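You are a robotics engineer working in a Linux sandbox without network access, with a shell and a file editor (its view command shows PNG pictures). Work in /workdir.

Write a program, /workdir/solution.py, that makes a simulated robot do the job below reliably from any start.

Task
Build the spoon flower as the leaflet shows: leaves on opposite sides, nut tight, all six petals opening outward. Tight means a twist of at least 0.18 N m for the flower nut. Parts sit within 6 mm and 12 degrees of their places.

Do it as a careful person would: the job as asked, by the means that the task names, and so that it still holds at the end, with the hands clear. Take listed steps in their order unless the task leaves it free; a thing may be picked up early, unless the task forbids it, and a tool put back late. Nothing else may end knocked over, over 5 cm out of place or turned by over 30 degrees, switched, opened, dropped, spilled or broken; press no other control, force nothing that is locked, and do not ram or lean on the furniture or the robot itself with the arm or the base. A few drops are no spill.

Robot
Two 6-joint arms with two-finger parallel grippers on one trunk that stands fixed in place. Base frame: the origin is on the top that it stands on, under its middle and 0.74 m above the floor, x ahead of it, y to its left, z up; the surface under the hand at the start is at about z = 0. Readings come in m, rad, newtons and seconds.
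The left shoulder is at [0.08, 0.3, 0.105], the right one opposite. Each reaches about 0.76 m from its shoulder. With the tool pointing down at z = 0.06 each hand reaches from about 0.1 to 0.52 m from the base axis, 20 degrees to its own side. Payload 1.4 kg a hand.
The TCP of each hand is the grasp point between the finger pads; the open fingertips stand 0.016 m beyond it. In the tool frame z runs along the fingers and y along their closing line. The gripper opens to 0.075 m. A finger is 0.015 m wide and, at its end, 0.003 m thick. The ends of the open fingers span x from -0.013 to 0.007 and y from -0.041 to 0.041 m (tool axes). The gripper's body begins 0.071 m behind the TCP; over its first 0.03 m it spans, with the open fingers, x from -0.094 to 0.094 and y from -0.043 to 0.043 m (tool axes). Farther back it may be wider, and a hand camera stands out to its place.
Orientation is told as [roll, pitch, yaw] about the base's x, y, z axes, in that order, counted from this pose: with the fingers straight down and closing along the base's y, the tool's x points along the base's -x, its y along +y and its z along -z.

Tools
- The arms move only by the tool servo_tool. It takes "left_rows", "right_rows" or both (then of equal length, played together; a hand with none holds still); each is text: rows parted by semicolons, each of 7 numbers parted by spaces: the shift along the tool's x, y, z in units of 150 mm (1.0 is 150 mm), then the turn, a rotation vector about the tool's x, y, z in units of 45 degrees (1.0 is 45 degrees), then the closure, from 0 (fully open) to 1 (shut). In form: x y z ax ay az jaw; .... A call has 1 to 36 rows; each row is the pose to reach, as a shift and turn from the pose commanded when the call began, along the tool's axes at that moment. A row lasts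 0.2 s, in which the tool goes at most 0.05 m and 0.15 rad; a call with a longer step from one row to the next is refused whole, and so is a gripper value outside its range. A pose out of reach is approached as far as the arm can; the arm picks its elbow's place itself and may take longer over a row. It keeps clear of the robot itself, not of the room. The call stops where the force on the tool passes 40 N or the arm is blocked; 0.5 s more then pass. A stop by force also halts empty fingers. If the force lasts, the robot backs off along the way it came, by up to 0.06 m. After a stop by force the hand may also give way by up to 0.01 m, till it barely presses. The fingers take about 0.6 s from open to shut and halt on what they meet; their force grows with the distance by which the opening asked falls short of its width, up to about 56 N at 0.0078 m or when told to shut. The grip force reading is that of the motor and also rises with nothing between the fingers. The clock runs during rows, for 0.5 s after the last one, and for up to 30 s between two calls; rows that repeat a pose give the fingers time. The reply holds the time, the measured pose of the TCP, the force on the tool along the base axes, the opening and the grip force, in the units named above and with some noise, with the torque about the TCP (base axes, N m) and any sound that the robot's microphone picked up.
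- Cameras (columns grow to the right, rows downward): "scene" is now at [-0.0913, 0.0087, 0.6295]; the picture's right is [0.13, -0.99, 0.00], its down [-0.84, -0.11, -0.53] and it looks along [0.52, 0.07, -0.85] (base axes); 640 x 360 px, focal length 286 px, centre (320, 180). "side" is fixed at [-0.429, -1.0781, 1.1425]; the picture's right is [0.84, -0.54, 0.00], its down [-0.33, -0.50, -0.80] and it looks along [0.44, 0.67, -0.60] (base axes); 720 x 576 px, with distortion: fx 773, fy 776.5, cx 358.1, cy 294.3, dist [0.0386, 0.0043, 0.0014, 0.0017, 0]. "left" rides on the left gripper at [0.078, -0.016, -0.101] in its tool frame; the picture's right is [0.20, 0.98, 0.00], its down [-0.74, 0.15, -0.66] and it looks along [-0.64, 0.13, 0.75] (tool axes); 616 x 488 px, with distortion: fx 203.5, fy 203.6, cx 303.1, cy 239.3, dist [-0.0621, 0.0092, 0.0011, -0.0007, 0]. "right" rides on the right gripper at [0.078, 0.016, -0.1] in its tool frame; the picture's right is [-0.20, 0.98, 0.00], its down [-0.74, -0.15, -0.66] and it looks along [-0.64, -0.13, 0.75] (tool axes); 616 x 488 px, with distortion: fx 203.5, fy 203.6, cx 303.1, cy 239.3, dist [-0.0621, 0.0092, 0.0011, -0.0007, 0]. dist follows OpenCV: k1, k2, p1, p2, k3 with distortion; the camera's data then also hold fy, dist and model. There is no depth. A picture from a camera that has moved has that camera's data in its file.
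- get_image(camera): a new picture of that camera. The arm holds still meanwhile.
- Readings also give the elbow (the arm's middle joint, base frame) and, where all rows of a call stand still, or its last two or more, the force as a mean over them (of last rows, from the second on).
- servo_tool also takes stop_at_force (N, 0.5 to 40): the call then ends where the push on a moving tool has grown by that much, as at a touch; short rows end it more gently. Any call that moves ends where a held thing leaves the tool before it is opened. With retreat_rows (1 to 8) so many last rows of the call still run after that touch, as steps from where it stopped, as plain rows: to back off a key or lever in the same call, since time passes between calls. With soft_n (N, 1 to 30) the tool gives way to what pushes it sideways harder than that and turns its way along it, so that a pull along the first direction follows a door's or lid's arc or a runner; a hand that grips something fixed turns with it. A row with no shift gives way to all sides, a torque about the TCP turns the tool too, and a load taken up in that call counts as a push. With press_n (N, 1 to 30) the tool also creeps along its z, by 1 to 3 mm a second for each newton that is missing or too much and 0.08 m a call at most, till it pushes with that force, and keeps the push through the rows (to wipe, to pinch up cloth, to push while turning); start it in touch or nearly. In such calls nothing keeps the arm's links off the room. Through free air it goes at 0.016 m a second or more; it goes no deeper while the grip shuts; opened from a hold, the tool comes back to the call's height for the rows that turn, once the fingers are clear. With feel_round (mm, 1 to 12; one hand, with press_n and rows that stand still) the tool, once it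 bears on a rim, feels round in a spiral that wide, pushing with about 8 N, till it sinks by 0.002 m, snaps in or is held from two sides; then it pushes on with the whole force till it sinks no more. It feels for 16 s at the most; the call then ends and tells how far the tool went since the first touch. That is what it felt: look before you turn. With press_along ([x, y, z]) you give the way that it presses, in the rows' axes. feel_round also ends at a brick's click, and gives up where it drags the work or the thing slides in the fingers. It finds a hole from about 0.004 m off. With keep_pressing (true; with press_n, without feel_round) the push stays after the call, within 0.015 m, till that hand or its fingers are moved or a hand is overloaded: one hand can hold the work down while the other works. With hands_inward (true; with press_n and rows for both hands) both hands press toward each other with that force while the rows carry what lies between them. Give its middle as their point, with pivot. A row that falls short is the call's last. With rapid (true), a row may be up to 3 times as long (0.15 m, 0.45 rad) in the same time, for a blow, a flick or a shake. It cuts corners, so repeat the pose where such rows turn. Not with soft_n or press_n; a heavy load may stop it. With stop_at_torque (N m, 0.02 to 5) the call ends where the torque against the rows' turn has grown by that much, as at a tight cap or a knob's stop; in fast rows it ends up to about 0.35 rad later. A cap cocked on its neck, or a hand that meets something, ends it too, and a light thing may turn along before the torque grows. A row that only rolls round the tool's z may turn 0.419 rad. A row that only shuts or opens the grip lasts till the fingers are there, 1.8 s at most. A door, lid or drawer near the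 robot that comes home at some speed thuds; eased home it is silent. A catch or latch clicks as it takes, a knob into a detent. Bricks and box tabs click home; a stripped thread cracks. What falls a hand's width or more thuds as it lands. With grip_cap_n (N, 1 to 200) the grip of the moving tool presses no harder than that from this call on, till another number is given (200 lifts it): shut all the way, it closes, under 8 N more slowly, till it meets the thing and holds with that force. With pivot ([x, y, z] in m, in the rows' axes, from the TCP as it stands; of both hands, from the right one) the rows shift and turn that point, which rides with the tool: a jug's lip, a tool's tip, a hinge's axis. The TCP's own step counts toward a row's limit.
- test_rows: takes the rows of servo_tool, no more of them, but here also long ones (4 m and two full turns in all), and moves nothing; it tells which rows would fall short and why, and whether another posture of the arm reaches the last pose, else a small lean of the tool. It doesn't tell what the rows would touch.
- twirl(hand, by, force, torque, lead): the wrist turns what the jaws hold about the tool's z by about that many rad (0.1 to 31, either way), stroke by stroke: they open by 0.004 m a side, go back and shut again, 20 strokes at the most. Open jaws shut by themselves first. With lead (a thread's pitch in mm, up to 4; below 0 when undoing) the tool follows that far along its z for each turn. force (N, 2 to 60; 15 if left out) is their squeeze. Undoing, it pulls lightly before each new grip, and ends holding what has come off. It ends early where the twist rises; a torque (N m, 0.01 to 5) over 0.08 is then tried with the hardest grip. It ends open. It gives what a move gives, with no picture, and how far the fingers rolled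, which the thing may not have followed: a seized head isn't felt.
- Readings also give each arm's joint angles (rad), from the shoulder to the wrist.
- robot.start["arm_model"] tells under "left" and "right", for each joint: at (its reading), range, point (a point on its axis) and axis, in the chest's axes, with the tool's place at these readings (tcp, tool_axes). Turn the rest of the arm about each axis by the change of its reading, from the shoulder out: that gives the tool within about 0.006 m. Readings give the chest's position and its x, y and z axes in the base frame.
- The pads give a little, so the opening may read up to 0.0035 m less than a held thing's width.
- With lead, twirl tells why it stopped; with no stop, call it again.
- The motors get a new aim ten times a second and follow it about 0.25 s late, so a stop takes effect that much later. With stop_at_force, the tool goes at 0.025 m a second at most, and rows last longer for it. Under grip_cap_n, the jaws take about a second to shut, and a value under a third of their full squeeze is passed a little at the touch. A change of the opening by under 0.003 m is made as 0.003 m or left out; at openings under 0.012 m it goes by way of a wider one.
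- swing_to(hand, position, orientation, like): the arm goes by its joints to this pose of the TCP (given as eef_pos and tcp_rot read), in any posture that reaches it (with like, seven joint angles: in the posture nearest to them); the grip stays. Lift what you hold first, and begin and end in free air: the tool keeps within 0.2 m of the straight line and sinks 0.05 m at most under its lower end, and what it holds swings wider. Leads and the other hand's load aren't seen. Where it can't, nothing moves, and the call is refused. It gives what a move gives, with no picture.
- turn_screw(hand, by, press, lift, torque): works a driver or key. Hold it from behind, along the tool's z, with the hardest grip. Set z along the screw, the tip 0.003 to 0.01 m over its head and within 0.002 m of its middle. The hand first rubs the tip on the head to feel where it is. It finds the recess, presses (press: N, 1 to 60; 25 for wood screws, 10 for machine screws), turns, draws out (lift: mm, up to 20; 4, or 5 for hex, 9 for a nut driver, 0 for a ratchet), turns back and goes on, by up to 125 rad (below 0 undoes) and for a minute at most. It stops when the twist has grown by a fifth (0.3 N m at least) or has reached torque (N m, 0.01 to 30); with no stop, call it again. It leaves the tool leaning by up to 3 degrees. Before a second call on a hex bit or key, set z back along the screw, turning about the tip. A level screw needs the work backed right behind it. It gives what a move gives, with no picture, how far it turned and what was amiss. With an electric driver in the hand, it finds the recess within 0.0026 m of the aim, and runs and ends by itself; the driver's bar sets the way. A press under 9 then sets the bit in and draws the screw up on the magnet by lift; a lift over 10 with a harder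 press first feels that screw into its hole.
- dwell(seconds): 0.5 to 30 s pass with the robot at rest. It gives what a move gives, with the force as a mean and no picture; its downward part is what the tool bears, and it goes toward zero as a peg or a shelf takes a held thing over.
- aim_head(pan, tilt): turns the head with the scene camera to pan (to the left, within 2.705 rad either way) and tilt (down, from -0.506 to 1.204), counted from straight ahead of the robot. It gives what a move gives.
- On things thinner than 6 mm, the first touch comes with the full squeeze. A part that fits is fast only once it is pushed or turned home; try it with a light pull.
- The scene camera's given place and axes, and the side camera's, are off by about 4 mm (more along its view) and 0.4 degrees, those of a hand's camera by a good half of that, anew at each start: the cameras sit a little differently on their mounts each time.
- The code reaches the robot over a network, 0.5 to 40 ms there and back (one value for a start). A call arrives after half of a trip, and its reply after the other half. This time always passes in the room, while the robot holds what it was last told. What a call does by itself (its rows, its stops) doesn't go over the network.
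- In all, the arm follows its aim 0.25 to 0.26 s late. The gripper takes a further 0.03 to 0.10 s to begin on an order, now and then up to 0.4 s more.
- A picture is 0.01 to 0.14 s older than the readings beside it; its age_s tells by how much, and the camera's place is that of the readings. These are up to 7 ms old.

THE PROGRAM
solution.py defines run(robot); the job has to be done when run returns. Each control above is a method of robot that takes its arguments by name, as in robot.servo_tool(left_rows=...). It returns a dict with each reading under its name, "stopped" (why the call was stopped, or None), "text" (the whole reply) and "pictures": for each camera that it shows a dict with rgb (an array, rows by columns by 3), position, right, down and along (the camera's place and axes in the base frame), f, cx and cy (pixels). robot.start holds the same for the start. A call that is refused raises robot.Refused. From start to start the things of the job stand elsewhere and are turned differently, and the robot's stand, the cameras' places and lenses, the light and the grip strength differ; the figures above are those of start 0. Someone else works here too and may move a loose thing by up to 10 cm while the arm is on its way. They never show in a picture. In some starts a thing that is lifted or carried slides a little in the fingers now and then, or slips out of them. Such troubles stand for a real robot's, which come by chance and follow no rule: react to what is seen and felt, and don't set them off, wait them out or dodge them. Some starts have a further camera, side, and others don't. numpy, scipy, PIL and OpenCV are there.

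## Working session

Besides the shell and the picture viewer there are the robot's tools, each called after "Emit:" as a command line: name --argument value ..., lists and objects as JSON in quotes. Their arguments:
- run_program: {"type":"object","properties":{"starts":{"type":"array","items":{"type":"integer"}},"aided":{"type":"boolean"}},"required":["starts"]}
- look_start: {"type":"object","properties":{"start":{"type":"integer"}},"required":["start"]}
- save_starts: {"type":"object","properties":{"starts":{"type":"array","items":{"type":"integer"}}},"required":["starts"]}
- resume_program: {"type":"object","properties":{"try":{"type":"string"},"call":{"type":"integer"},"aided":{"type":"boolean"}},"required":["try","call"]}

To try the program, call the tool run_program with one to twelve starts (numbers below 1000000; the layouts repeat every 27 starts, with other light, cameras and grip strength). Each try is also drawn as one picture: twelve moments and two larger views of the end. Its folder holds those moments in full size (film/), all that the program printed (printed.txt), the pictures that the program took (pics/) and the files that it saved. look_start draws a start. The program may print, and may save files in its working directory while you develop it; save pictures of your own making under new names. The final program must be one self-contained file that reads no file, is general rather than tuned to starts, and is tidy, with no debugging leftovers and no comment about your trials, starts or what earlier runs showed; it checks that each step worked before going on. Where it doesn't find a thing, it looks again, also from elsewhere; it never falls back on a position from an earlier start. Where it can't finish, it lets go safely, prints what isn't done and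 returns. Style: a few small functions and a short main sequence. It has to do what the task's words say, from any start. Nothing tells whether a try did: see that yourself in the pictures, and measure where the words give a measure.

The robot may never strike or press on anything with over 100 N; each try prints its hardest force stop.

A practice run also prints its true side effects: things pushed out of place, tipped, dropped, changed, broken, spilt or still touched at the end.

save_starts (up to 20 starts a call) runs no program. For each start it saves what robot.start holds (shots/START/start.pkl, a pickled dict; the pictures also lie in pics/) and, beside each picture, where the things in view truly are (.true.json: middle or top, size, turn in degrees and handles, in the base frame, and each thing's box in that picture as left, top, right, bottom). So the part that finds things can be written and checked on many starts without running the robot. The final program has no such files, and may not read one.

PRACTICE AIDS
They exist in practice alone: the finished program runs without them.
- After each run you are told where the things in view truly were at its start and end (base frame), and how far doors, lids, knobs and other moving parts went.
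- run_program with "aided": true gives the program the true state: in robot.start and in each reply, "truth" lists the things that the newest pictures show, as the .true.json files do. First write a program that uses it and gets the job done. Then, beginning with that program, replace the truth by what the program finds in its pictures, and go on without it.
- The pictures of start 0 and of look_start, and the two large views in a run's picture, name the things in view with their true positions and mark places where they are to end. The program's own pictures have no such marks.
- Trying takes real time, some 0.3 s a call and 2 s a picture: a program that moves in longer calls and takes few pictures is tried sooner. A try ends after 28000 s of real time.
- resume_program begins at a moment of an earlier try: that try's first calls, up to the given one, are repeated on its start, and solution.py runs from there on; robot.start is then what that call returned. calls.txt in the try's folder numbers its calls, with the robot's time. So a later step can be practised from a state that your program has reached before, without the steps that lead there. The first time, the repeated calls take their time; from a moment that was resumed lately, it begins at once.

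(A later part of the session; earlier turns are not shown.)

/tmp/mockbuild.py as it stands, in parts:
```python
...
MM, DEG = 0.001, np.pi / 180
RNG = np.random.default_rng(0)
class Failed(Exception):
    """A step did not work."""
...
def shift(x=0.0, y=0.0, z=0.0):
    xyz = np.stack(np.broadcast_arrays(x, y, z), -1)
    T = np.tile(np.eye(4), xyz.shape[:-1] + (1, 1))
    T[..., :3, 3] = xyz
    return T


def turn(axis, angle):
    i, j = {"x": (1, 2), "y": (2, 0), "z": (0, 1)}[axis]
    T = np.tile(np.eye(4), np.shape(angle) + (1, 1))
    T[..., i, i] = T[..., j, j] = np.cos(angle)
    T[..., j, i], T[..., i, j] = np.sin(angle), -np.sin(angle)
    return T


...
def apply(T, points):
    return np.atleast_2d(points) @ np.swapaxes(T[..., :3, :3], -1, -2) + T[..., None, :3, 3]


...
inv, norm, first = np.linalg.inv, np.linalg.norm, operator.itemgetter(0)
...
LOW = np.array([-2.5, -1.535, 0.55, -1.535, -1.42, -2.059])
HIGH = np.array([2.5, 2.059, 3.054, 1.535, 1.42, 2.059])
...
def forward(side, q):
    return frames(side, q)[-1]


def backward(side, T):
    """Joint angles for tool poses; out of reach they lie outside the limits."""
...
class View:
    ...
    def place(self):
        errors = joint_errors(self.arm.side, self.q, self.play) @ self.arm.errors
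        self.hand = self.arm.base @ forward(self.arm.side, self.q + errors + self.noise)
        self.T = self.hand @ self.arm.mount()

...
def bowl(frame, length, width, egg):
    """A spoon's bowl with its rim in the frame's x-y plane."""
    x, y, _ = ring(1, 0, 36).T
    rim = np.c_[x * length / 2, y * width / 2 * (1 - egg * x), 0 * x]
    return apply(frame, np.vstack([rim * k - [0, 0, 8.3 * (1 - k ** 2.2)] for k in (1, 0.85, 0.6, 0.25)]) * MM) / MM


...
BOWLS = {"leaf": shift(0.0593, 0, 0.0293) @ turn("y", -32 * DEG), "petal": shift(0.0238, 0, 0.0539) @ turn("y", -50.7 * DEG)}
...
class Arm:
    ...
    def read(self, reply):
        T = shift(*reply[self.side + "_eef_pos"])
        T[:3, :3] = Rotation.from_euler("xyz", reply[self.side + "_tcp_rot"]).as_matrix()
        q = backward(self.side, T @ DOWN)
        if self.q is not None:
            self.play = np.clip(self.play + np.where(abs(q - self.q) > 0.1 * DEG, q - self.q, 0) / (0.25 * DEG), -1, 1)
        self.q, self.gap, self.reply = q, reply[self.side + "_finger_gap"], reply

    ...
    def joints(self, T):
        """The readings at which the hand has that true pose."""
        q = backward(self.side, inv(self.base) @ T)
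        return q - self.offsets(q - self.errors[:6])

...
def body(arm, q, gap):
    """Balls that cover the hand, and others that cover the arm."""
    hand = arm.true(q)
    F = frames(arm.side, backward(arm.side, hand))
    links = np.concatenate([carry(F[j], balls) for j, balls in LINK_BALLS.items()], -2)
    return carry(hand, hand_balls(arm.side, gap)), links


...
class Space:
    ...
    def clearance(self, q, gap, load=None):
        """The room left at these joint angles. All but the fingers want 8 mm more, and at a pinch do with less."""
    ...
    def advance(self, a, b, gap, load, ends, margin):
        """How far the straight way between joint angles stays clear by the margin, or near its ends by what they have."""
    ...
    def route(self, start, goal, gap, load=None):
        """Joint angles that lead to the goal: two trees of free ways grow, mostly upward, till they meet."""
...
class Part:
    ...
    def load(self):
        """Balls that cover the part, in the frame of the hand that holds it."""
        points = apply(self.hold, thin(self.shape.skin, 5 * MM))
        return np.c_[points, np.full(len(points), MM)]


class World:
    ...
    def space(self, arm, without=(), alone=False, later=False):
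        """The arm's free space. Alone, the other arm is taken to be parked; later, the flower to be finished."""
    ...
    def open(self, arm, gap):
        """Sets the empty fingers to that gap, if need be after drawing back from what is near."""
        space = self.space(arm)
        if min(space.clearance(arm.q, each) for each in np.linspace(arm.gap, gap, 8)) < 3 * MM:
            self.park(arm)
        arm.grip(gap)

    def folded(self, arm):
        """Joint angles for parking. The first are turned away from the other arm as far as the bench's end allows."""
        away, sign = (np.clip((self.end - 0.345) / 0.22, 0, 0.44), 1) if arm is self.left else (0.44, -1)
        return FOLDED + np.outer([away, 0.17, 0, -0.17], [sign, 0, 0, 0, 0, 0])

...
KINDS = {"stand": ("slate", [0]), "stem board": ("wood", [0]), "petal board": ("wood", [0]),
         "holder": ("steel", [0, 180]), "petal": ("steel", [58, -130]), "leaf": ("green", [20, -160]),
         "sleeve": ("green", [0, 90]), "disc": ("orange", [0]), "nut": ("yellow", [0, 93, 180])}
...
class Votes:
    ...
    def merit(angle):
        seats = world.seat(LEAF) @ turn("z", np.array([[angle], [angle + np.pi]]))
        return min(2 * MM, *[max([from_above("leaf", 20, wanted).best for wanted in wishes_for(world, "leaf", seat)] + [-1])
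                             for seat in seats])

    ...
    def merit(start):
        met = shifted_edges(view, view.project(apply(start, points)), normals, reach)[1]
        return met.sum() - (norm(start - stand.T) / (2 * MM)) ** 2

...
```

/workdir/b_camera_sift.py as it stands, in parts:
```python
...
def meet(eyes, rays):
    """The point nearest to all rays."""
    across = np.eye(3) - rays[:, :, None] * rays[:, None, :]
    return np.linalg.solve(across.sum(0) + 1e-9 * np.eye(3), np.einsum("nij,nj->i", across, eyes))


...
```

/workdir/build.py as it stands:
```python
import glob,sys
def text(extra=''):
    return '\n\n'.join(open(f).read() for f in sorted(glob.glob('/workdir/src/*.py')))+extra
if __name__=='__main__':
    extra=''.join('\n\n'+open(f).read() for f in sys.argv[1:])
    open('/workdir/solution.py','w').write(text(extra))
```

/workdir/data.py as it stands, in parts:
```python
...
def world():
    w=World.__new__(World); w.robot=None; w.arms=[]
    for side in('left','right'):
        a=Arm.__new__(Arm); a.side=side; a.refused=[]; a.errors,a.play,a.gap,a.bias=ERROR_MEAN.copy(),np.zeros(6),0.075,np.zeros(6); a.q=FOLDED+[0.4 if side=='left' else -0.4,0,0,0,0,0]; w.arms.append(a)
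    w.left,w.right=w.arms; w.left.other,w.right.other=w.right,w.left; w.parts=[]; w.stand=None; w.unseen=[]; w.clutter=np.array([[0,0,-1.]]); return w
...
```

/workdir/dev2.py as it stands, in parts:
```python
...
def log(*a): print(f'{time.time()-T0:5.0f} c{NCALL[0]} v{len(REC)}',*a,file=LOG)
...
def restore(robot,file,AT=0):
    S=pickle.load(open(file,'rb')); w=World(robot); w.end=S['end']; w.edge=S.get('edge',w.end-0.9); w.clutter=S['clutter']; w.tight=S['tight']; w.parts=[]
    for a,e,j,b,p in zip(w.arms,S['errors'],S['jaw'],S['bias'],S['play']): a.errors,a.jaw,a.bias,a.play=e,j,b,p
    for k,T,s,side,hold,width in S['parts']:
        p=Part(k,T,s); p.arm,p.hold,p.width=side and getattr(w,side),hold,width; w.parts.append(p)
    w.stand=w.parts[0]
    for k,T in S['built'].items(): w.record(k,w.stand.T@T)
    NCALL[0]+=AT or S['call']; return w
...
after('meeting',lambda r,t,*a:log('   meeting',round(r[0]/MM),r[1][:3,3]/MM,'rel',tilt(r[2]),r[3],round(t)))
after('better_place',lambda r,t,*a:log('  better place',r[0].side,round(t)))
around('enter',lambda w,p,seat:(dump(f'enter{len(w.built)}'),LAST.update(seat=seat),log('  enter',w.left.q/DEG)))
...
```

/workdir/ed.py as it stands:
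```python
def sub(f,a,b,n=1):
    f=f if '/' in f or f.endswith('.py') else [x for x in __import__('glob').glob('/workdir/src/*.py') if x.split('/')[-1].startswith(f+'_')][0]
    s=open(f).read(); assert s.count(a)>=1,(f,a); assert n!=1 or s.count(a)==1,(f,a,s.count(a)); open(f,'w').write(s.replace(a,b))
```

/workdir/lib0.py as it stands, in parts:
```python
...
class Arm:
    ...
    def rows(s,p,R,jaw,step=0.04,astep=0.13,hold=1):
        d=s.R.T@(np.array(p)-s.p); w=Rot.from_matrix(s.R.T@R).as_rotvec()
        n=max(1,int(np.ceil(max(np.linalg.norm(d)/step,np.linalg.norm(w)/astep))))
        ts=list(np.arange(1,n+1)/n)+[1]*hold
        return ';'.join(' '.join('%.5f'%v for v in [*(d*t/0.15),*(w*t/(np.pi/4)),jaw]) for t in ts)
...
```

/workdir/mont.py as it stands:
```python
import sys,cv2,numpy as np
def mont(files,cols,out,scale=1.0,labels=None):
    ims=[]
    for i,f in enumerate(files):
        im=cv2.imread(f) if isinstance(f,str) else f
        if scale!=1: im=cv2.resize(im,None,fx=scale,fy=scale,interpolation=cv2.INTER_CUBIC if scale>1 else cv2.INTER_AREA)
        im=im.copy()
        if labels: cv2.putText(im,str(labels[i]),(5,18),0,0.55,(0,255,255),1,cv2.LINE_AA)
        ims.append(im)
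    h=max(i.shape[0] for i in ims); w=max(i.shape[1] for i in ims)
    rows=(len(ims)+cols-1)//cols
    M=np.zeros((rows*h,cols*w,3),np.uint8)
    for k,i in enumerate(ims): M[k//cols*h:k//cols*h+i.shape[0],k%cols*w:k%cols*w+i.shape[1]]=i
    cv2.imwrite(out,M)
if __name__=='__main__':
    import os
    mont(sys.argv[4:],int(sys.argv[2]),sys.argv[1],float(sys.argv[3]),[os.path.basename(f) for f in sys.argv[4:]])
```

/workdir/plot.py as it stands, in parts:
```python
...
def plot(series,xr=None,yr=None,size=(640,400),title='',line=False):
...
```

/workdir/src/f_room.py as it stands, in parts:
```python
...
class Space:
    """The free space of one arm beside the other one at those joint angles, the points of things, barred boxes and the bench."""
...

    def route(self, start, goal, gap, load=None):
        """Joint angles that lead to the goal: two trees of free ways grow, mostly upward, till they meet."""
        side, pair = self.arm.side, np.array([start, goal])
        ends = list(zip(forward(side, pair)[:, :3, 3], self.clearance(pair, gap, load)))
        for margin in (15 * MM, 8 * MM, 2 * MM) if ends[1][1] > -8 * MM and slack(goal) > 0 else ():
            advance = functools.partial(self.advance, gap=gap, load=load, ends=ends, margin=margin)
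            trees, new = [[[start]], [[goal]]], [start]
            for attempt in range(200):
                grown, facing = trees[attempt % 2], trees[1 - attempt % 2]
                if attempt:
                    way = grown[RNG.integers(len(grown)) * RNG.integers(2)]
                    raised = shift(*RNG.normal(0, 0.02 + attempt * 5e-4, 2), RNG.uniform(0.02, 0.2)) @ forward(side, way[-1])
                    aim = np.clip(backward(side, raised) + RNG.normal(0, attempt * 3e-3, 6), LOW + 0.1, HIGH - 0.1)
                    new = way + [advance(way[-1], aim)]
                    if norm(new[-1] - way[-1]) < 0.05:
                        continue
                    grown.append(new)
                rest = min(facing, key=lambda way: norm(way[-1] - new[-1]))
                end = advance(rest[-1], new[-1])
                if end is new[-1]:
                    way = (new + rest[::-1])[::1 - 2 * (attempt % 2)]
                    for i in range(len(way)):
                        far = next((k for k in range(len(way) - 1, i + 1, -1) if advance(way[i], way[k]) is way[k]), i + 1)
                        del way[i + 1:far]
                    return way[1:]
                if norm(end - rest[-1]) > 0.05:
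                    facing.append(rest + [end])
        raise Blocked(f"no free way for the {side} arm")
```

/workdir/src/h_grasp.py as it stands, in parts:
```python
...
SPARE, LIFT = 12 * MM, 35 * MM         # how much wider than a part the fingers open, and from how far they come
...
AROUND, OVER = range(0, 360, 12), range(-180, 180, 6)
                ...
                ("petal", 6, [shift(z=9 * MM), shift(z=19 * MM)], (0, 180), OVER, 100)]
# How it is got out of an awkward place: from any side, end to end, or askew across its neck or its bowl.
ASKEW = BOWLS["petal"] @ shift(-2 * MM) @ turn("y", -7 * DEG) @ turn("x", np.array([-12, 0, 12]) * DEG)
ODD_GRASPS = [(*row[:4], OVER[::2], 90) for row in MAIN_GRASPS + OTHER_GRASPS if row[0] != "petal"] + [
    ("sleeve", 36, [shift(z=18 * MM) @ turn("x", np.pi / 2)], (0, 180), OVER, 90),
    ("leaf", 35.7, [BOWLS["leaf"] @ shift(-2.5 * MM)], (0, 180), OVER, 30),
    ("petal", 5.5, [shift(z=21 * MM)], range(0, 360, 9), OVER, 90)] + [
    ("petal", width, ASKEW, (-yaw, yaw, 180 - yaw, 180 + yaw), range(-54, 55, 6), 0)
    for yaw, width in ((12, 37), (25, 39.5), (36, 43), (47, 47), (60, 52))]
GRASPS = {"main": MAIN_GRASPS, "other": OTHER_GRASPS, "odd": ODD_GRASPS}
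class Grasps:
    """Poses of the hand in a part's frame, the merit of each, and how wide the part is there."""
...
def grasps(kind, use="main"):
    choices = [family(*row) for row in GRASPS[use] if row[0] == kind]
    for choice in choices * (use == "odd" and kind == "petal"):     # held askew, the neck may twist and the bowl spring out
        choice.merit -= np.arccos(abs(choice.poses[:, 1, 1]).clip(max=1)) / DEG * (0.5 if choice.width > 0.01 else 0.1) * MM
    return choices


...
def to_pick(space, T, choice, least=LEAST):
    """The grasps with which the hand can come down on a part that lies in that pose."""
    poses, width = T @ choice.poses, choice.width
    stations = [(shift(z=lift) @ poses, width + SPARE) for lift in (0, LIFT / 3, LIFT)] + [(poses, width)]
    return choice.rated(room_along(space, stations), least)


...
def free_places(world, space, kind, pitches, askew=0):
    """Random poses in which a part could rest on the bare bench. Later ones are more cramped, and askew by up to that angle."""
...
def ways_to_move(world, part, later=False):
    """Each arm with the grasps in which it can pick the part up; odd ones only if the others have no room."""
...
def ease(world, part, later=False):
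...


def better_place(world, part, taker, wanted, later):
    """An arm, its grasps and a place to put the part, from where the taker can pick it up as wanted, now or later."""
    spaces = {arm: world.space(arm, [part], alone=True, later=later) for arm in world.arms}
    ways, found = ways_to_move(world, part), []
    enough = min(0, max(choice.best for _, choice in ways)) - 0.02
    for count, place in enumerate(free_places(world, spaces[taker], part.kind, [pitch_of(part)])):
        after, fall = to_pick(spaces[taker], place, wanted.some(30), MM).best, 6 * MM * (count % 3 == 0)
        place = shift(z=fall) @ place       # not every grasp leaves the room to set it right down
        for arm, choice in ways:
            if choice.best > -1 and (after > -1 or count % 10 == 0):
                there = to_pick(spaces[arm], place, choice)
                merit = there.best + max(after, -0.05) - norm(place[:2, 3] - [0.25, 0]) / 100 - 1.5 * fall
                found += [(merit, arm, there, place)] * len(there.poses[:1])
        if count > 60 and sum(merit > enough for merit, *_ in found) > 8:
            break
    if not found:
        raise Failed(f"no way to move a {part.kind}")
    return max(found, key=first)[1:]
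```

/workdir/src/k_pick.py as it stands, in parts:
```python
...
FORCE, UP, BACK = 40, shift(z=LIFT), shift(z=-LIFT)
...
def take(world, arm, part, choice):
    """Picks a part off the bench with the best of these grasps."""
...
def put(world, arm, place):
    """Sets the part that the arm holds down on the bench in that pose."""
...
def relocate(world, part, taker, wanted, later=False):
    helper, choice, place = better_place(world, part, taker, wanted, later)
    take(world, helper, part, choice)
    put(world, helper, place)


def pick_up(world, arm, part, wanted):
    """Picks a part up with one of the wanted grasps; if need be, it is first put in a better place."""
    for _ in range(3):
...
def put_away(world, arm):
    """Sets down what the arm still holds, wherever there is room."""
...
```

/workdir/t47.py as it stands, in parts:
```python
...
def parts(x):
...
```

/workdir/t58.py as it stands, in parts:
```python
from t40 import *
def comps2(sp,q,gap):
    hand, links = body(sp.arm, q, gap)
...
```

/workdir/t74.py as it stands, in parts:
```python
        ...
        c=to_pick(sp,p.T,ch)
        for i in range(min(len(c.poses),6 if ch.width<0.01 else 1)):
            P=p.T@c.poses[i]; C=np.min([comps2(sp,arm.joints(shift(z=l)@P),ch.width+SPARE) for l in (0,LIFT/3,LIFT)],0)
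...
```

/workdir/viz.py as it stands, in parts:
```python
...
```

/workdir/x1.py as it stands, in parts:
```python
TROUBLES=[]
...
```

View /workdir/runs/061_start190/film.png

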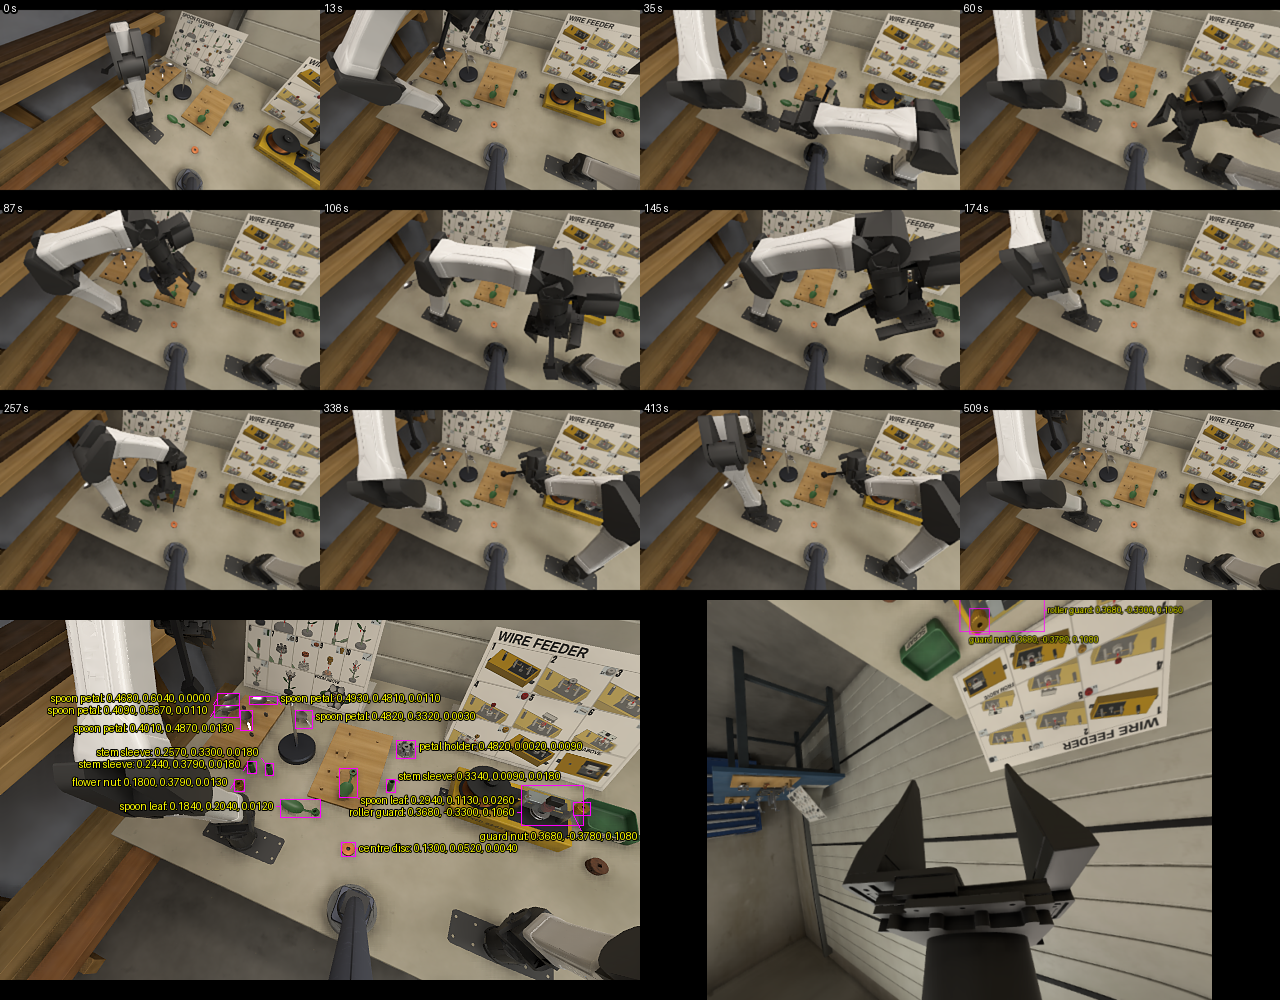

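```bash
cd /workdir && grep -n -E "better|FAILED|MOUNT 1[0-3]|SURVEY|take left petal" runs/060_start136/log.txt | cut -c1-200 | head -30; cat > t76.py <<'E'
from show import *
exec(open('t58.py').read().split('w=restore')[0].split('\n',1)[1])
for f in sys.argv[1:]:
  w=restore(f); p=min(w.parts[3:],key=lambda p:norm(p.middle-[.465,.606,0]))
  w.parts=w.parts[:3]+[p]
  arm=w.left; sp=w.space(arm,[p],alone=True,later=True); sp2=w.space(arm,later=True)
  ch=[c for c in grasps('petal','odd') if c.width<0.01][0]
  c=to_pick(sp,p.T,ch); print(f,len(c.poses))
  for i in range(min(4,len(c.poses))):
    P=p.T@c.poses[i]; C=np.min([comps2(sp,arm.joints(shift(z=l)@P),ch.width+SPARE) for l in (0,LIFT/3,LIFT)],0)
    q=arm.joints(UP@P); t=time.time()
    try: r=len(sp2.route(w.folded(arm)[0],q,ch.width+SPARE))
    except Blocked: r=None
    print(round(c.merit[i]/MM,1),(C/MM).clip(-99,99).round(),'ask',round(np.arccos(abs(c.poses[i,1,1]))/DEG),'tilt',round(np.arccos(-P[2,2])/DEG),'q',(arm.joints(P)/DEG).round(),'goal room',round(sp2.clearance(q,ch.width+SPARE)/MM,1),'route',r,round(time.time()-t))
E
OMP_NUM_THREADS=1 timeout 500 python3 t76.py runs/061_start*/survey0.pkl
```

```text
30: 1005 c212 v59 SURVEY stand [357.36 295.44   0.29] yaw -91 ho54/1/0 pe81/1/0 pe71/2/1 pe70/1/0 pe68/2/0 pe66/1/0 le81/1/1 le75/1/-0 sl80/1/0 sl80/1/0 sl75/1/0 di81/1/0 nu79/1/0 pe51/2/0 998
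47: 1118 c290 v68   better place left 1
76: 1297 c433 v87   better place right 2
153: 2025 c907 v141   better place left 4
154: 2025 c907 v141   take left petal [479.61 333.1    2.41] tilt 38 rel 96 merit 7.7
174: 2196 c1025 v158   take left petal [397.99 488.02  12.81] tilt 2 rel 56 merit 9.0
189: 2348 c1120 v177 MOUNT 10 petal
190: 2353 c1120 v177   better place left 3
191: 2353 c1120 v177   take left petal [169.74 569.86   2.73] tilt 8 rel 66 merit 6.2
213: 2581 c1245 v198 MOUNT 11 petal
214: 2583 c1245 v198   better place left 1
215: 2583 c1245 v198   take left petal [490.53 482.52  10.44] tilt 4 rel 52 merit 4.4
218: 2604 c1264 v199 FAILED in take the left arm stopped in row 6 (left hand): the held thing left the tool; the commanded pose is now the measured one ['take', '_ghook', 'glide', 'wiggle', '_shook', 
228: 2949 c1406 v241 SURVEY stand [357.36 295.44   0.29] yaw -91 pe65/1/1 pe63/2/0 pe57/2/0 342
229: 2950 c1406 v241 MOUNT 11 petal
230: 2957 c1406 v241   better place left 6
231: 2957 c1406 v241   take left petal [489.75 483.24  10.05] tilt 33 rel 18 merit 2.0
235: 2999 c1436 v242 FAILED in put the left arm stopped in row 1 (left hand): the held thing left the tool; the commanded pose is now the measured one ['put', '_ghook', 'glide', 'wiggle', '_shook', 's
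243: 3329 c1574 v282 SURVEY stand [357.36 295.44   0.29] yaw -91 pe71/2/-0 pe67/1/1 pe64/2/1 327
244: 3330 c1574 v282 MOUNT 11 petal
260: 3476 c1659 v299 MOUNT 12 petal
261: 3478 c1659 v299   better place left 2
262: 3478 c1659 v299   take left petal [405.98 568.55  10.11] tilt 32 rel 25 merit -1.6
263: 3493 c1673 v300 FAILED in close_on the petal is not in the left hand as it should be ['close_on', 'check_hold'] [59 60] []
272: 3757 c1814 v340 SURVEY stand [357.36 295.44   0.29] yaw -91 pe63/1/0 pe58/2/0 241
273: 3758 c1814 v340 MOUNT 12 petal
274: 3759 c1814 v340   better place right 1
278: 3796 c1839 v341   take left petal [244.3  -40.89   3.16] tilt 2 rel 60 merit 11.9
298: 3958 c1963 v375 MOUNT 13 petal
299: 3959 c1963 v375   better place left 1
runs/061_start163/survey0.pkl 3
-15.1 [-4.  5. 99. 99. 12.  5.  1.] ask 45 tilt 75 q [  60.   56.   97.  -15.   67. -114.] goal room 2.2 route None 2
-17.7 [-6. 36. 99. 99.  3.  3.  3.] ask 45 tilt 49 q [  55.   38.  104.    4.   35. -109.] goal room 3.0 route None 3
-20.4 [-7.  4. 99. 99.  9.  3.  3.] ask 45 tilt 59 q [  58.   45.  103.   -2.   49. -109.] goal room 5.1 route None 2
runs/061_start190/survey0.pkl 4
-13.3 [-3.  7. 99. 99. 11.  5.  1.] ask 45 tilt 75 q [  60.   56.   96.  -15.   68. -114.] goal room 1.2 route None 3
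-15.7 [-5. 34. 99. 99.  2.  3.  3.] ask 45 tilt 49 q [  55.   39.  104.    4.   36. -109.] goal room 2.1 route None 2
-17.2 [-6.  3. 99. 99.  8.  4.  3.] ask 45 tilt 59 q [  58.   45.  102.   -2.   49. -108.] goal room 6.4 route None 3
-23.9 [-8.  1. 99. 99. 13.  6.  2.] ask 45 tilt 70 q [  60.   52.   98.   -9.   62. -110.] goal room 3.8 route None 3
runs/061_start217/survey0.pkl 4
-10.0 [-1. 12. 99. 99.  7.  6.  2.] ask 45 tilt 75 q [  60.   57.   94.  -10.   68. -111.] goal room 2.8 route None 3
-13.6 [-4.  8. 99. 99.  2.  5.  4.] ask 45 tilt 59 q [  58.   46.  100.    2.   50. -106.] goal room 1.8 route None 3
-16.0 [-2. 36. 99. 99. -5.  3.  4.] ask 45 tilt 48 q [  56.   40.  102.    7.   37. -107.] goal room -2.0 route 2 2
-17.2 [-6.  6. 99. 99.  8.  6.  3.] ask 45 tilt 69 q [  60.   53.   96.   -5.   62. -108.] goal room 5.9 route None 3
runs/061_start244/survey0.pkl 3
-14.3 [-4.  7. 99. 99. 11.  5.  1.] ask 45 tilt 75 q [  60.   56.   97.  -14.   67. -113.] goal room 2.9 route 5 3
-16.7 [-5. 37. 99. 99.  1.  3.  3.] ask 45 tilt 48 q [  55.   39.  104.    5.   35. -109.] goal room 0.8 route None 2
-18.2 [-7.  5. 99. 99.  7.  4.  3.] ask 45 tilt 59 q [  58.   45.  102.   -1.   49. -108.] goal room 5.6 route None 3
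```

```bash
cd /workdir && cat > t77.py <<'E'
from show import *
import matplotlib; matplotlib.use('Agg'); import matplotlib.pyplot as P
w=restore(sys.argv[1]); p=min(w.parts[3:],key=lambda p:norm(p.middle-[.465,.606,0])); w.parts=w.parts[:3]+[p]
arm=w.left; sp=w.space(arm,[p],alone=True,later=True)
ch=[c for c in grasps('petal','odd') if c.width<0.01][0]
c=to_pick(sp,p.T,ch); fig,ax=P.subplots(2,3,figsize=(15,10))
for r in range(2):
  hand,links=body(arm,arm.joints(p.T@c.poses[r]),ch.width+SPARE); pts=sp.tree.data; pts=pts[(pts[:,1]>0.25)][::3]; sk=apply(p.T,p.shape.skin)
  for a,(i,j) in zip(ax[r],[(0,1),(1,2),(0,2)]):
    a.plot(pts[:,i],pts[:,j],'.',ms=1,c='g'); a.plot(sk[:,i],sk[:,j],'.',ms=1,c='r')
    for b in hand: a.add_patch(P.Circle(b[[i,j]],b[3],fill=False,color='b',lw=.5))
    for b in links: a.add_patch(P.Circle(b[[i,j]],b[3],fill=False,color='k',lw=.5))
    for B in sp.boxes[:2]: a.add_patch(P.Rectangle(B[0][[i,j]],*(B[1]-B[0])[[i,j]],fill=False,color='m'))
    L=[(0,.7),(.2,.9),(-.05,.5)]; a.set_xlim(L[i]); a.set_ylim(L[j]); a.set_aspect('equal')
P.tight_layout(); P.savefig('v/a.png',dpi=80); print('ok')
E
OMP_NUM_THREADS=1 timeout 500 python3 t77.py runs/061_start190/survey0.pkl
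```

```text
Traceback (most recent call last):
  File "/workdir/t77.py", line 2, in <module>
    import matplotlib; matplotlib.use('Agg'); import matplotlib.pyplot as P
    ^^^^^^^^^^^^^^^^^
ModuleNotFoundError: No module named 'matplotlib'
```

```bash
cd /workdir && cat > t77.py <<'E'
from show import *
w=restore(sys.argv[1]); p=min(w.parts[3:],key=lambda p:norm(p.middle-[.465,.606,0])); w.parts=w.parts[:3]+[p]
arm=w.left; sp=w.space(arm,[p],alone=True,later=True)
ch=[c for c in grasps('petal','odd') if c.width<0.01][0]
c=to_pick(sp,p.T,ch); rows=[]
O=[0,.2,-.1]; S=650
for r in range(2):
  hand,links=body(arm,arm.joints(p.T@c.poses[r]),ch.width+SPARE); pts=sp.tree.data; pts=pts[(pts[:,1]>0.25)][::3]; sk=apply(p.T,p.shape.skin); row=[]
  for (i,j) in [(0,1),(1,2),(0,2)]:
    I=np.full((450,450,3),255,np.uint8); px=lambda b:(int((b[i]-O[i])*S),int(450-(b[j]-O[j])*S))
    for b in pts: cv2.circle(I,px(b),1,(0,160,0),-1)
    for b in sk: cv2.circle(I,px(b),1,(0,0,255),-1)
    for b in hand: cv2.circle(I,px(b),int(b[3]*S),(255,0,0))
    for b in links: cv2.circle(I,px(b),int(b[3]*S),(0,0,0))
    for B in sp.boxes[:2]: cv2.rectangle(I,px(B[0]),px(B[1]),(255,0,255))
    cv2.rectangle(I,px([-1,-1,-.03]),px([1,w.end,0]),(0,128,255)); cv2.rectangle(I,(0,0),(449,449),(0,0,0))
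    row.append(I)
  rows.append(np.hstack(row))
cv2.imwrite('v/a.png',np.vstack(rows)); print('ok')
E
OMP_NUM_THREADS=1 timeout 500 python3 t77.py runs/061_start190/survey0.pkl
```

```text
ok
```

View /workdir/v/a.png

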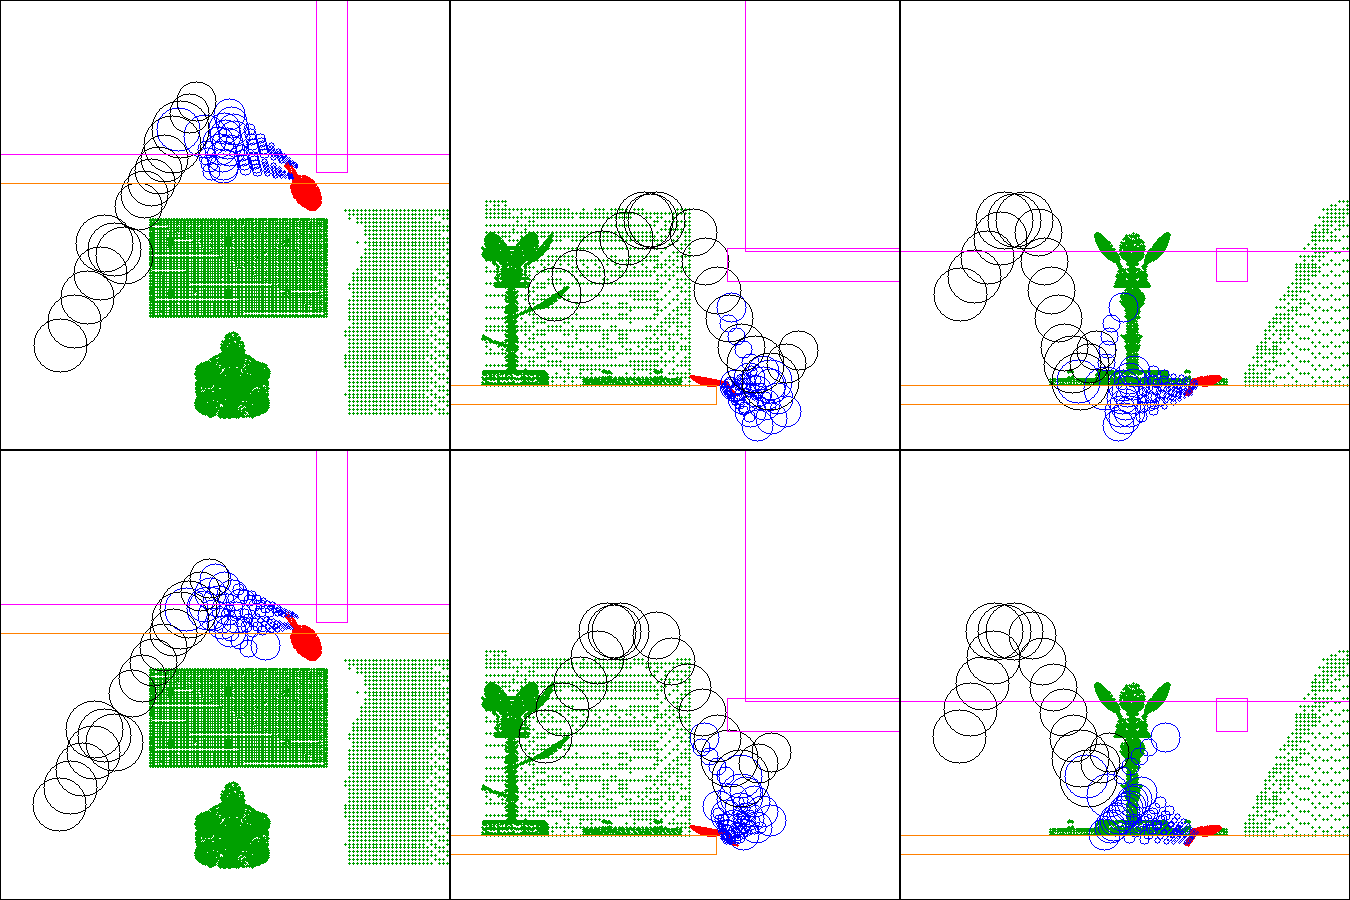

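```bash
cd /workdir && cat > t78.py <<'E'
from show import *
import inspect as _i, textwrap
src=open('src/f_room.py').read(); src=textwrap.dedent(src[src.index('    def route'):])
V={'base':[],
 'more':[('range(200)','range(200 if margin>3*MM else 1200)'),('attempt * 5e-4','attempt%200 * 5e-4'),('attempt * 3e-3','attempt%200 * 3e-3')],
 'level':[('RNG.uniform(0.02, 0.2))','RNG.uniform(0.02-attempt*1e-3, 0.2-attempt*5e-4))')],
 'far':[('grown[RNG.integers(len(grown)) * RNG.integers(2)]','grown[RNG.integers(len(grown)) * (RNG.random()*40<attempt)]')],
 'farlevel':[('grown[RNG.integers(len(grown)) * RNG.integers(2)]','grown[RNG.integers(len(grown)) * (RNG.random()*40<attempt)]'),('RNG.uniform(0.02, 0.2))','RNG.uniform(0.02-attempt*1e-3, 0.2-attempt*5e-4))')],
 'newest':[('grown[RNG.integers(len(grown)) * RNG.integers(2)]','grown[int(RNG.random()**(10/(attempt+1))*len(grown))]'),('RNG.uniform(0.02, 0.2))','RNG.uniform(0.02-attempt*1e-3, 0.2-attempt*5e-4))')],
 'zero':[('2 * MM)','2*MM,0.1*MM)')],
}
cases=[]
for f in glob.glob('runs/061_start*/survey0.pkl'):
  w=restore(f); p=min(w.parts[3:],key=lambda p:norm(p.middle-[.465,.606,0])); w.parts=w.parts[:3]+[p]
  arm=w.left; sp=w.space(arm,[p],alone=True,later=True); sp2=w.space(arm,later=True)
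  ch=[c for c in grasps('petal','odd') if c.width<0.01][0]; c=to_pick(sp,p.T,ch)
  cases+=[(sp2,w.folded(arm)[0],arm.joints(UP@p.T@P),ch.width+SPARE) for P in c.poses[:2]]
for name in sys.argv[1:]:
  s=src
  for a,b in V[name]: assert a in s,a; s=s.replace(a,b)
  G=dict(Space.route.__globals__); exec(s,G); t=time.time(); out=[]
  for sp,a,b,g in cases*2:
    try: out.append(len(G['route'](sp,a,b,g)))
    except Blocked: out.append(0)
  print(name,out,round(time.time()-t),flush=True)
E
(OMP_NUM_THREADS=1 timeout 550 python3 t78.py base level far farlevel > o1.txt 2>&1 &) ; OMP_NUM_THREADS=1 timeout 550 python3 t78.py more newest zero; sleep 2; cat o1.txt
```

```text
more [0, 4, 0, 4, 0, 0, 0, 3, 0, 4, 0, 4, 0, 3, 4, 4] 91
newest [6, 5, 0, 0, 0, 0, 4, 4, 0, 0, 0, 0, 0, 0, 4, 0] 36
zero [0, 2, 0, 0, 0, 0, 0, 3, 0, 4, 0, 3, 0, 0, 5, 5] 50
base [0, 0, 0, 0, 0, 0, 0, 0, 0, 2, 0, 2, 0, 0, 0, 3] 42
level [0, 5, 0, 0, 4, 4, 0, 0, 0, 0, 0, 0, 0, 0, 0, 0] 44
far [0, 0, 0, 3, 4, 0, 0, 0, 0, 4, 0, 2, 0, 0, 0, 0] 38
farlevel [0, 4, 0, 0, 0, 0, 0, 0, 0, 0, 0, 3, 0, 0, 0, 0] 38
```

```bash
cd /workdir && python3 - <<'E'
s=open('t78.py').read()
s=s.replace(" 'zero':",""" 'local':[('new = way + [advance(way[-1], aim)]','''if attempt>40 and attempt//2%2:
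                    way = grown[-1 - RNG.integers(min(len(grown), 4))]
                    aims = np.clip(way[-1] + RNG.normal(0, 0.12, (40, 6)), LOW + 0.05, HIGH - 0.05)
                    aim = aims[(np.minimum(self.clearance(aims, gap, load), margin+6*MM) - 0.01 * norm(aims - pair[1 - attempt % 2], axis=1)).argmax()]
                new = way + [advance(way[-1], aim)]''')],
 'local2':[('new = way + [advance(way[-1], aim)]','''if attempt>20 and attempt//2%2:
                    way = min(grown[-6:], key=lambda way: norm(way[-1] - pair[1 - attempt % 2]) * RNG.uniform(1,1.2))
                    aims = np.clip(way[-1] + RNG.normal(0, 0.1, (40, 6)), LOW + 0.05, HIGH - 0.05)
                    aim = aims[(np.minimum(self.clearance(aims, gap, load), margin+6*MM) - 0.03 * norm(aims - pair[1 - attempt % 2], axis=1)).argmax()]
                new = way + [advance(way[-1], aim)]''')],
 'local3':[('new = way + [advance(way[-1], aim)]','''if attempt>20 and attempt//2%2:
                    way = grown[RNG.integers(len(grown))]
                    aims = np.clip(way[-1] + RNG.normal(0, 0.15, (40, 6)), LOW + 0.05, HIGH - 0.05)
                    aim = aims[self.clearance(aims, gap, load).argmax()]
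                new = way + [advance(way[-1], aim)]''')],
 'zero':""")
open('t78.py','w').write(s)
E
(OMP_NUM_THREADS=1 timeout 550 python3 t78.py local  local3 > o1.txt 2>&1 &) ; OMP_NUM_THREADS=1 timeout 550 python3 t78.py local2; sleep 45; cat o1.txt
```

```text
local2 [5, 4, 4, 3, 4, 3, 4, 4, 5, 4, 3, 3, 5, 5, 3, 4] 49
local [5, 2, 4, 3, 5, 4, 4, 0, 0, 3, 5, 3, 0, 0, 0, 3] 53
```

```bash
cd /workdir && cat o1.txt && cp -r src old/src_v15 && python3 - <<'E'
from ed import *
sub('f','''    def route(self, start, goal, gap, load=None):
        """Joint angles that lead to the goal: two trees of free ways grow, mostly upward, till they meet."""
''','''    def sprout(self, tree, target, attempt, gap, load, margin):
        """One of a tree's ways and where it might go on: upward or, if that has long been in vain, by a small step with room."""
        if attempt > 20 and attempt // 2 % 2:
            way = min(tree[-6:], key=lambda way: norm(way[-1] - target) * RNG.uniform(1, 1.2))
            aims = np.clip(way[-1] + RNG.normal(0, 0.1, (40, 6)), LOW + 0.05, HIGH - 0.05)
            room = np.minimum(self.clearance(aims, gap, load), margin + 6 * MM)
            return way, aims[(room - 0.03 * norm(aims - target, axis=1)).argmax()]
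        way, side = tree[RNG.integers(len(tree)) * RNG.integers(2)], self.arm.side
        raised = shift(*RNG.normal(0, 0.02 + attempt * 5e-4, 2), RNG.uniform(0.02, 0.2)) @ forward(side, way[-1])
        return way, np.clip(backward(side, raised) + RNG.normal(0, attempt * 3e-3, 6), LOW + 0.1, HIGH - 0.1)

    def route(self, start, goal, gap, load=None):
        """Joint angles that lead to the goal: two trees of free ways grow till they meet."""
''')
sub('f','''        side, pair = self.arm.side, np.array([start, goal])
        ends = list(zip(forward(side, pair)[:, :3, 3], self.clearance(pair, gap, load)))''','''        pair = np.array([start, goal])
        ends = list(zip(forward(self.arm.side, pair)[:, :3, 3], self.clearance(pair, gap, load)))''')
sub('f','''            for attempt in range(200):''','''            for attempt in range(300):''')
sub('f','''                    way = grown[RNG.integers(len(grown)) * RNG.integers(2)]
                    raised = shift(*RNG.normal(0, 0.02 + attempt * 5e-4, 2), RNG.uniform(0.02, 0.2)) @ forward(side, way[-1])
                    aim = np.clip(backward(side, raised) + RNG.normal(0, attempt * 3e-3, 6), LOW + 0.1, HIGH - 0.1)
''','''                    way, aim = self.sprout(grown, facing[0][0], attempt, gap, load, margin)
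''')
sub('h','''# How it is got out of an awkward place: from any side, end to end, or askew across its neck or its bowl.
ASKEW = BOWLS["petal"] @ shift(-2 * MM) @ turn("y", -7 * DEG) @ turn("x", np.array([-12, 0, 12]) * DEG)
''','''# How it is got out of an awkward place: from any side, end to end, or askew across its neck.
''')
sub('h','''    ("petal", 5.5, [shift(z=21 * MM)], range(0, 360, 9), OVER, 90)] + [
    ("petal", width, ASKEW, (-yaw, yaw, 180 - yaw, 180 + yaw), range(-54, 55, 6), 0)
    for yaw, width in ((12, 37), (25, 39.5), (36, 43), (47, 47), (60, 52))]''','''    ("petal", 5.5, [shift(z=21 * MM)], range(0, 360, 6), OVER, 90)]''')
sub('h','''    for choice in choices * (use == "odd" and kind == "petal"):     # held askew, the neck may twist and the bowl spring out
        choice.merit -= np.arccos(abs(choice.poses[:, 1, 1]).clip(max=1)) / DEG * (0.5 if choice.width > 0.01 else 0.1) * MM
''','''    for choice in choices * (use == "odd" and kind == "petal"):     # a neck that is held askew twists
        choice.merit -= np.arccos(abs(choice.poses[:, 1, 1]).clip(max=1)) / DEG * 0.1 * MM
''')
E
python3 build.py dev2.py x1.py; cat > t79.py <<'E'
from show import *
for f in sys.argv[1:]:
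    w=restore(f); p=min(w.parts[3:],key=lambda p:norm(p.middle-[.465,.606,0])); print(f,'ease',ease(w,p)/MM,ease(w,p,True)/MM)
    for k in range(2):
        t=time.time(); a,c,place=better_place(w,p,w.left,grasps('petal')[0],False); t1=time.time()
        q=a.joints(UP@p.T@c.poses[0]); r=w.space(a,later=True).route(w.folded(a)[0],q,c.width+SPARE)
        p.arm,p.hold,p.width=a,inv(c.poses[0]),c.width; q1=a.joints(shift(z=.045)@p.T@c.poses[0]); q2=a.joints(UP@place@c.poses[0]); T=p.T
        sp=w.space(a,later=True); p.T=T
        try: r2=len(sp.route(q1,q2,c.width,p.load()))
        except Blocked: r2=None
        p.arm=None
        print(a.side,c.width,round(c.best/MM,1),round(np.arccos(abs(c.poses[0,1,1]))/DEG),round(np.arccos(-(p.T@c.poses[0])[2,2])/DEG),(place[:3,3]/MM).round(),len(r),r2,round(sp.clearance(q1,c.width,p.load())/MM,1),round(t1-t),round(time.time()-t1))
E
OMP_NUM_THREADS=1 timeout 550 python3 t79.py runs/061_start*/survey0.pkl
```

```text
local [5, 2, 4, 3, 5, 4, 4, 0, 0, 3, 5, 3, 0, 0, 0, 3] 53
local3 [0, 0, 0, 3, 0, 0, 0, 0, 0, 0, 0, 0, 0, 0, 5, 0] 57
runs/061_start163/survey0.pkl ease -4.111461113853857 -4.111461113853857
left 0.0055 -28.0 42 52 [ 223. -115.    6.] 3 6 -10.9 9 5
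left 0.0055 -28.0 42 52 [ 159. -118.    6.] 2 4 -10.9 10 10
runs/061_start190/survey0.pkl ease -3.8373718144639093 -3.8373718144639093
left 0.0055 -28.5 42 53 [150. -48.   6.] 4 7 -11.6 10 8Traceback (most recent call last):
  File "/workdir/t79.py", line 9, in <module>
    try: r2=len(sp.route(q1,q2,c.width,p.load()))
                ~~~~~~~~^^^^^^^^^^^^^^^^^^^^^^^^
  File "/workdir/src/f_room.py", line 157, in route
    raise Blocked(f"no free way for the {side} arm")
                                         ^^^^
NameError: name 'side' is not defined. Did you mean: 'beside'?
```

```bash
cd /workdir && python3 - <<'E'
from ed import *
sub('f','no free way for the {side} arm','no free way for the {self.arm.side} arm')
E
python3 build.py dev2.py x1.py; sed -i 's/6 if ch.width<0.01/12 if ch.width<0.01/' t74.py; OMP_NUM_THREADS=1 timeout 550 python3 t74.py runs/061_start1[69]*/survey0.pkl
```

```text
runs/061_start163/survey0.pkl end 0.61 [464.1 605.5  -0.9] 41.91018111449741 -52.596081234743025 0.5041413126404074 -4.111461113853857
   5.5 -4.1 bulk links guard linkT inside fing slack [ 4.  6. 99. 99.  9.  5.  1.] ask 42 tilt 79 q [  60.   60.   91.  -10.   74. -113.]
   5.5 -8.2 bulk links guard linkT inside fing slack [-0. 16. 99. 99.  2.  5.  3.] ask 42 tilt 74 q [  60.   56.   92.   -4.   68. -108.]
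   5.5 -11.4 bulk links guard linkT inside fing slack [-3. 10. 99. 99. -2.  5.  4.] ask 42 tilt 58 q [  58.   46.   98.    6.   49. -105.]
   5.5 -15.3 bulk links guard linkT inside fing slack [-5.  9. 99. 99.  3.  5.  4.] ask 42 tilt 68 q [  60.   53.   94.    0.   62. -106.]
   5.5 -23.3 bulk links guard linkT inside fing slack [-8. 24. 99. 99. -8.  4.  4.] ask 42 tilt 52 q [  57.   43.   99.    8.   43. -106.]
runs/061_start190/survey0.pkl end 0.61 [464.4 605.5  -1.2] 41.629775207119 -53.323041477782006 0.5398858227367741 -3.8373718144639093
   5.5 -3.8 bulk links guard linkT inside fing slack [ 5.  8. 99. 99.  9.  5.  2.] ask 42 tilt 80 q [  60.   61.   90.  -10.   75. -112.]
   5.5 -4.5 bulk links guard linkT inside fing slack [ 1. 18. 99. 99.  1.  5.  3.] ask 42 tilt 74 q [  60.   57.   91.   -3.   69. -107.]
   5.5 -13.4 bulk links guard linkT inside fing slack [-3. 11. 99. 99. -4.  5.  5.] ask 42 tilt 58 q [  58.   46.   97.    6.   50. -104.]
   5.5 -13.6 bulk links guard linkT inside fing slack [-4. 11. 99. 99.  3.  5.  4.] ask 42 tilt 69 q [  60.   53.   94.    1.   63. -105.]
   5.5 -23.9 bulk links guard linkT inside fing slack [-7. 23. 99. 99. -8.  4.  4.] ask 42 tilt 53 q [  57.   43.   99.    8.   43. -105.]
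```

```bash
cd /workdir && python3 - <<'E'
from ed import *
sub('h','''    """An arm, its grasps and a place to put the part, from where the taker can pick it up as wanted, now or later."""
    spaces = {arm: world.space(arm, [part], alone=True, later=later) for arm in world.arms}
    ways, found = ways_to_move(world, part), []
    enough = min(0, max(choice.best for _, choice in ways)) - 0.02
''','''    """An arm, its grasps and a place to put the part, from where the taker can pick it up as wanted, now or later.
    The place is None if no sound grasp can set the part down as it lies."""
    spaces = {arm: world.space(arm, [part], alone=True, later=later) for arm in world.arms}
    ways = ways_to_move(world, part)
    arm, choice = max(ways, key=lambda way: way[1].best)
    if not len(choice.poses):
        raise Failed(f"no way to move a {part.kind}")
    enough = min(0, choice.best) - 0.02
    found = [(enough - 5 * MM, arm, choice, None)]
''')
sub('h','''    if not found:
        raise Failed(f"no way to move a {part.kind}")
    return max(found''','''    return max(found''')
sub('k','''    take(world, helper, part, choice)
    put(world, helper, place)
''','''    take(world, helper, part, choice)
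    if place is None:
        put_away(world, helper)
        raise Failed(f"the {part.kind} has to be found anew")
    put(world, helper, place)
''')
E
python3 build.py dev2.py x1.py; cat > t79.py <<'E'
from show import *
for f in sys.argv[1:]:
    w=restore(f); p=min(w.parts[3:],key=lambda p:norm(p.middle-[.465,.606,0])); print(f,'ease',ease(w,p)/MM,ease(w,p,True)/MM)
    for k in range(1):
        t=time.time(); a,c,place=better_place(w,p,w.left,grasps('petal')[0],False); t1=time.time()
        q=a.joints(UP@p.T@c.poses[0]); r=w.space(a,later=True).route(w.folded(a)[0],q,c.width+SPARE)
        p.arm,p.hold,p.width=a,inv(c.poses[0]),c.width; q1=a.joints(shift(z=.045)@p.T@c.poses[0]); T=p.T
        sp=w.space(a,later=True); p.T=T; none=place is None
        if none:
            held=Grasps(inv(p.hold)[None], np.zeros(1), p.width)
            place=next(place for place in free_places(w, sp, p.kind, KINDS[p.kind][1][:1], 1.5) if to_pick(sp, place, held, 1.5 * MM).best > -1)
        q2=a.joints(UP@place@c.poses[0])
        try: r2=len(sp.route(q1,q2,c.width,p.load()))
        except Blocked: r2=None
        p.arm=None
        print(a.side,none,c.width,round(c.best/MM,1),round(np.arccos(abs(c.poses[0,1,1]))/DEG),round(np.arccos(-(p.T@c.poses[0])[2,2])/DEG),(place[:3,3]/MM).round(),np.arccos(place[2,:3])/DEG,len(r),r2,round(sp.clearance(q1,c.width,p.load())/MM,1),round(t1-t),round(time.time()-t1))
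E
OMP_NUM_THREADS=1 timeout 550 python3 t79.py runs/061_start*/survey0.pkl
```

```text
runs/061_start163/survey0.pkl ease -4.111461113853857 -4.111461113853857
left True 0.0055 -4.1 42 79 [304. 417.  51.] [172.16  86.04  96.75] 6 4 4.2 10 9
runs/061_start190/survey0.pkl ease -3.8373718144639093 -3.8373718144639093
left True 0.0055 -3.8 42 80 [295. 381.  83.] [137.37  89.25 132.62] 4 6 3.8 10 12
runs/061_start217/survey0.pkl ease -3.6737406794563237 -3.6737406794563237
left False 0.0055 -20.3 48 50 [ 194. -100.    6.] [148.  90.  58.] 2 None -2.2 9 5
runs/061_start244/survey0.pkl ease -3.721111555748241 -3.721111555748241
left True 0.0055 -3.7 42 79 [155.  48.  55.] [164.07  78.85 101.24] 5 8 2.4 9 14
```

```bash
cd /workdir && python3 - <<'E'
from ed import *
sub('h','found = [(enough - 5 * MM, arm, choice, None)]','found = [(enough + 5 * MM, arm, choice, None)]')
s=open('dev2.py').read()
s=s.replace("log('  better place',r[0].side,round(t))","log('  better place',r[0].side,round(t),'ANYHOW'*(r[2] is None))")
open('dev2.py','w').write(s)
E
python3 build.py dev2.py x1.py; cat mocks.sh; timeout 570 ./mocks.sh 060_start136 060_start142 060_start157 060_start141 2>&1 | tail -30
```

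```text
#!/bin/bash
# mocks.sh RUN... : dry runs, two at a time, from a frozen dev build
export OMP_NUM_THREADS=1; cd /workdir; python3 - <<'PY'
import build
open('/tmp/mockbuild.py','w').write(build.text('\n\n'+open('/workdir/dev2.py').read()))
PY
one(){ rm -rf /tmp/m/$1; mkdir -p /tmp/m/$1; cd /tmp/m/$1; timeout 900 python3 /workdir/mock4.py $1 > out.txt 2>&1; }
export -f one; printf '%s\n' "$@" | xargs -P2 -I{} bash -c 'one {}'
for r in "$@"; do echo "== $r: takes $(grep -c ' take ' /tmp/m/$r/log.txt) puts $(grep -c ' put ' /tmp/m/$r/log.txt) overs $(grep -c 'hand over' /tmp/m/$r/log.txt)"; grep -E "FAILED" /tmp/m/$r/log.txt | cut -c1-200; tail -4 /tmp/m/$r/out.txt | cut -c1-200; done
== 060_start136: takes 20 puts 7 overs 3
  121 c989 v168 FAILED in fetch the petal has to be found anew ['fetch', 'pick_up', 'relocate'] [] []
Trouble: the petal has to be found anew.
second survey
calls 824 sim 2347.700000000004 real 121.27824425697327
MB 224
== 060_start142: takes 21 puts 7 overs 3
The flower is built.
calls 869 sim 2446.6000000000035 real 100.39181900024414
MB 220
== 060_start157: takes 20 puts 6 overs 3
The flower is built.
calls 840 sim 2373.700000000007 real 88.38881731033325
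MB 225
== 060_start141: takes 1 puts 1 overs 0
Trouble: the petal has to be found anew.
second survey
calls 27 sim 61.199999999999996 real 11.022035837173462
MB 144
```

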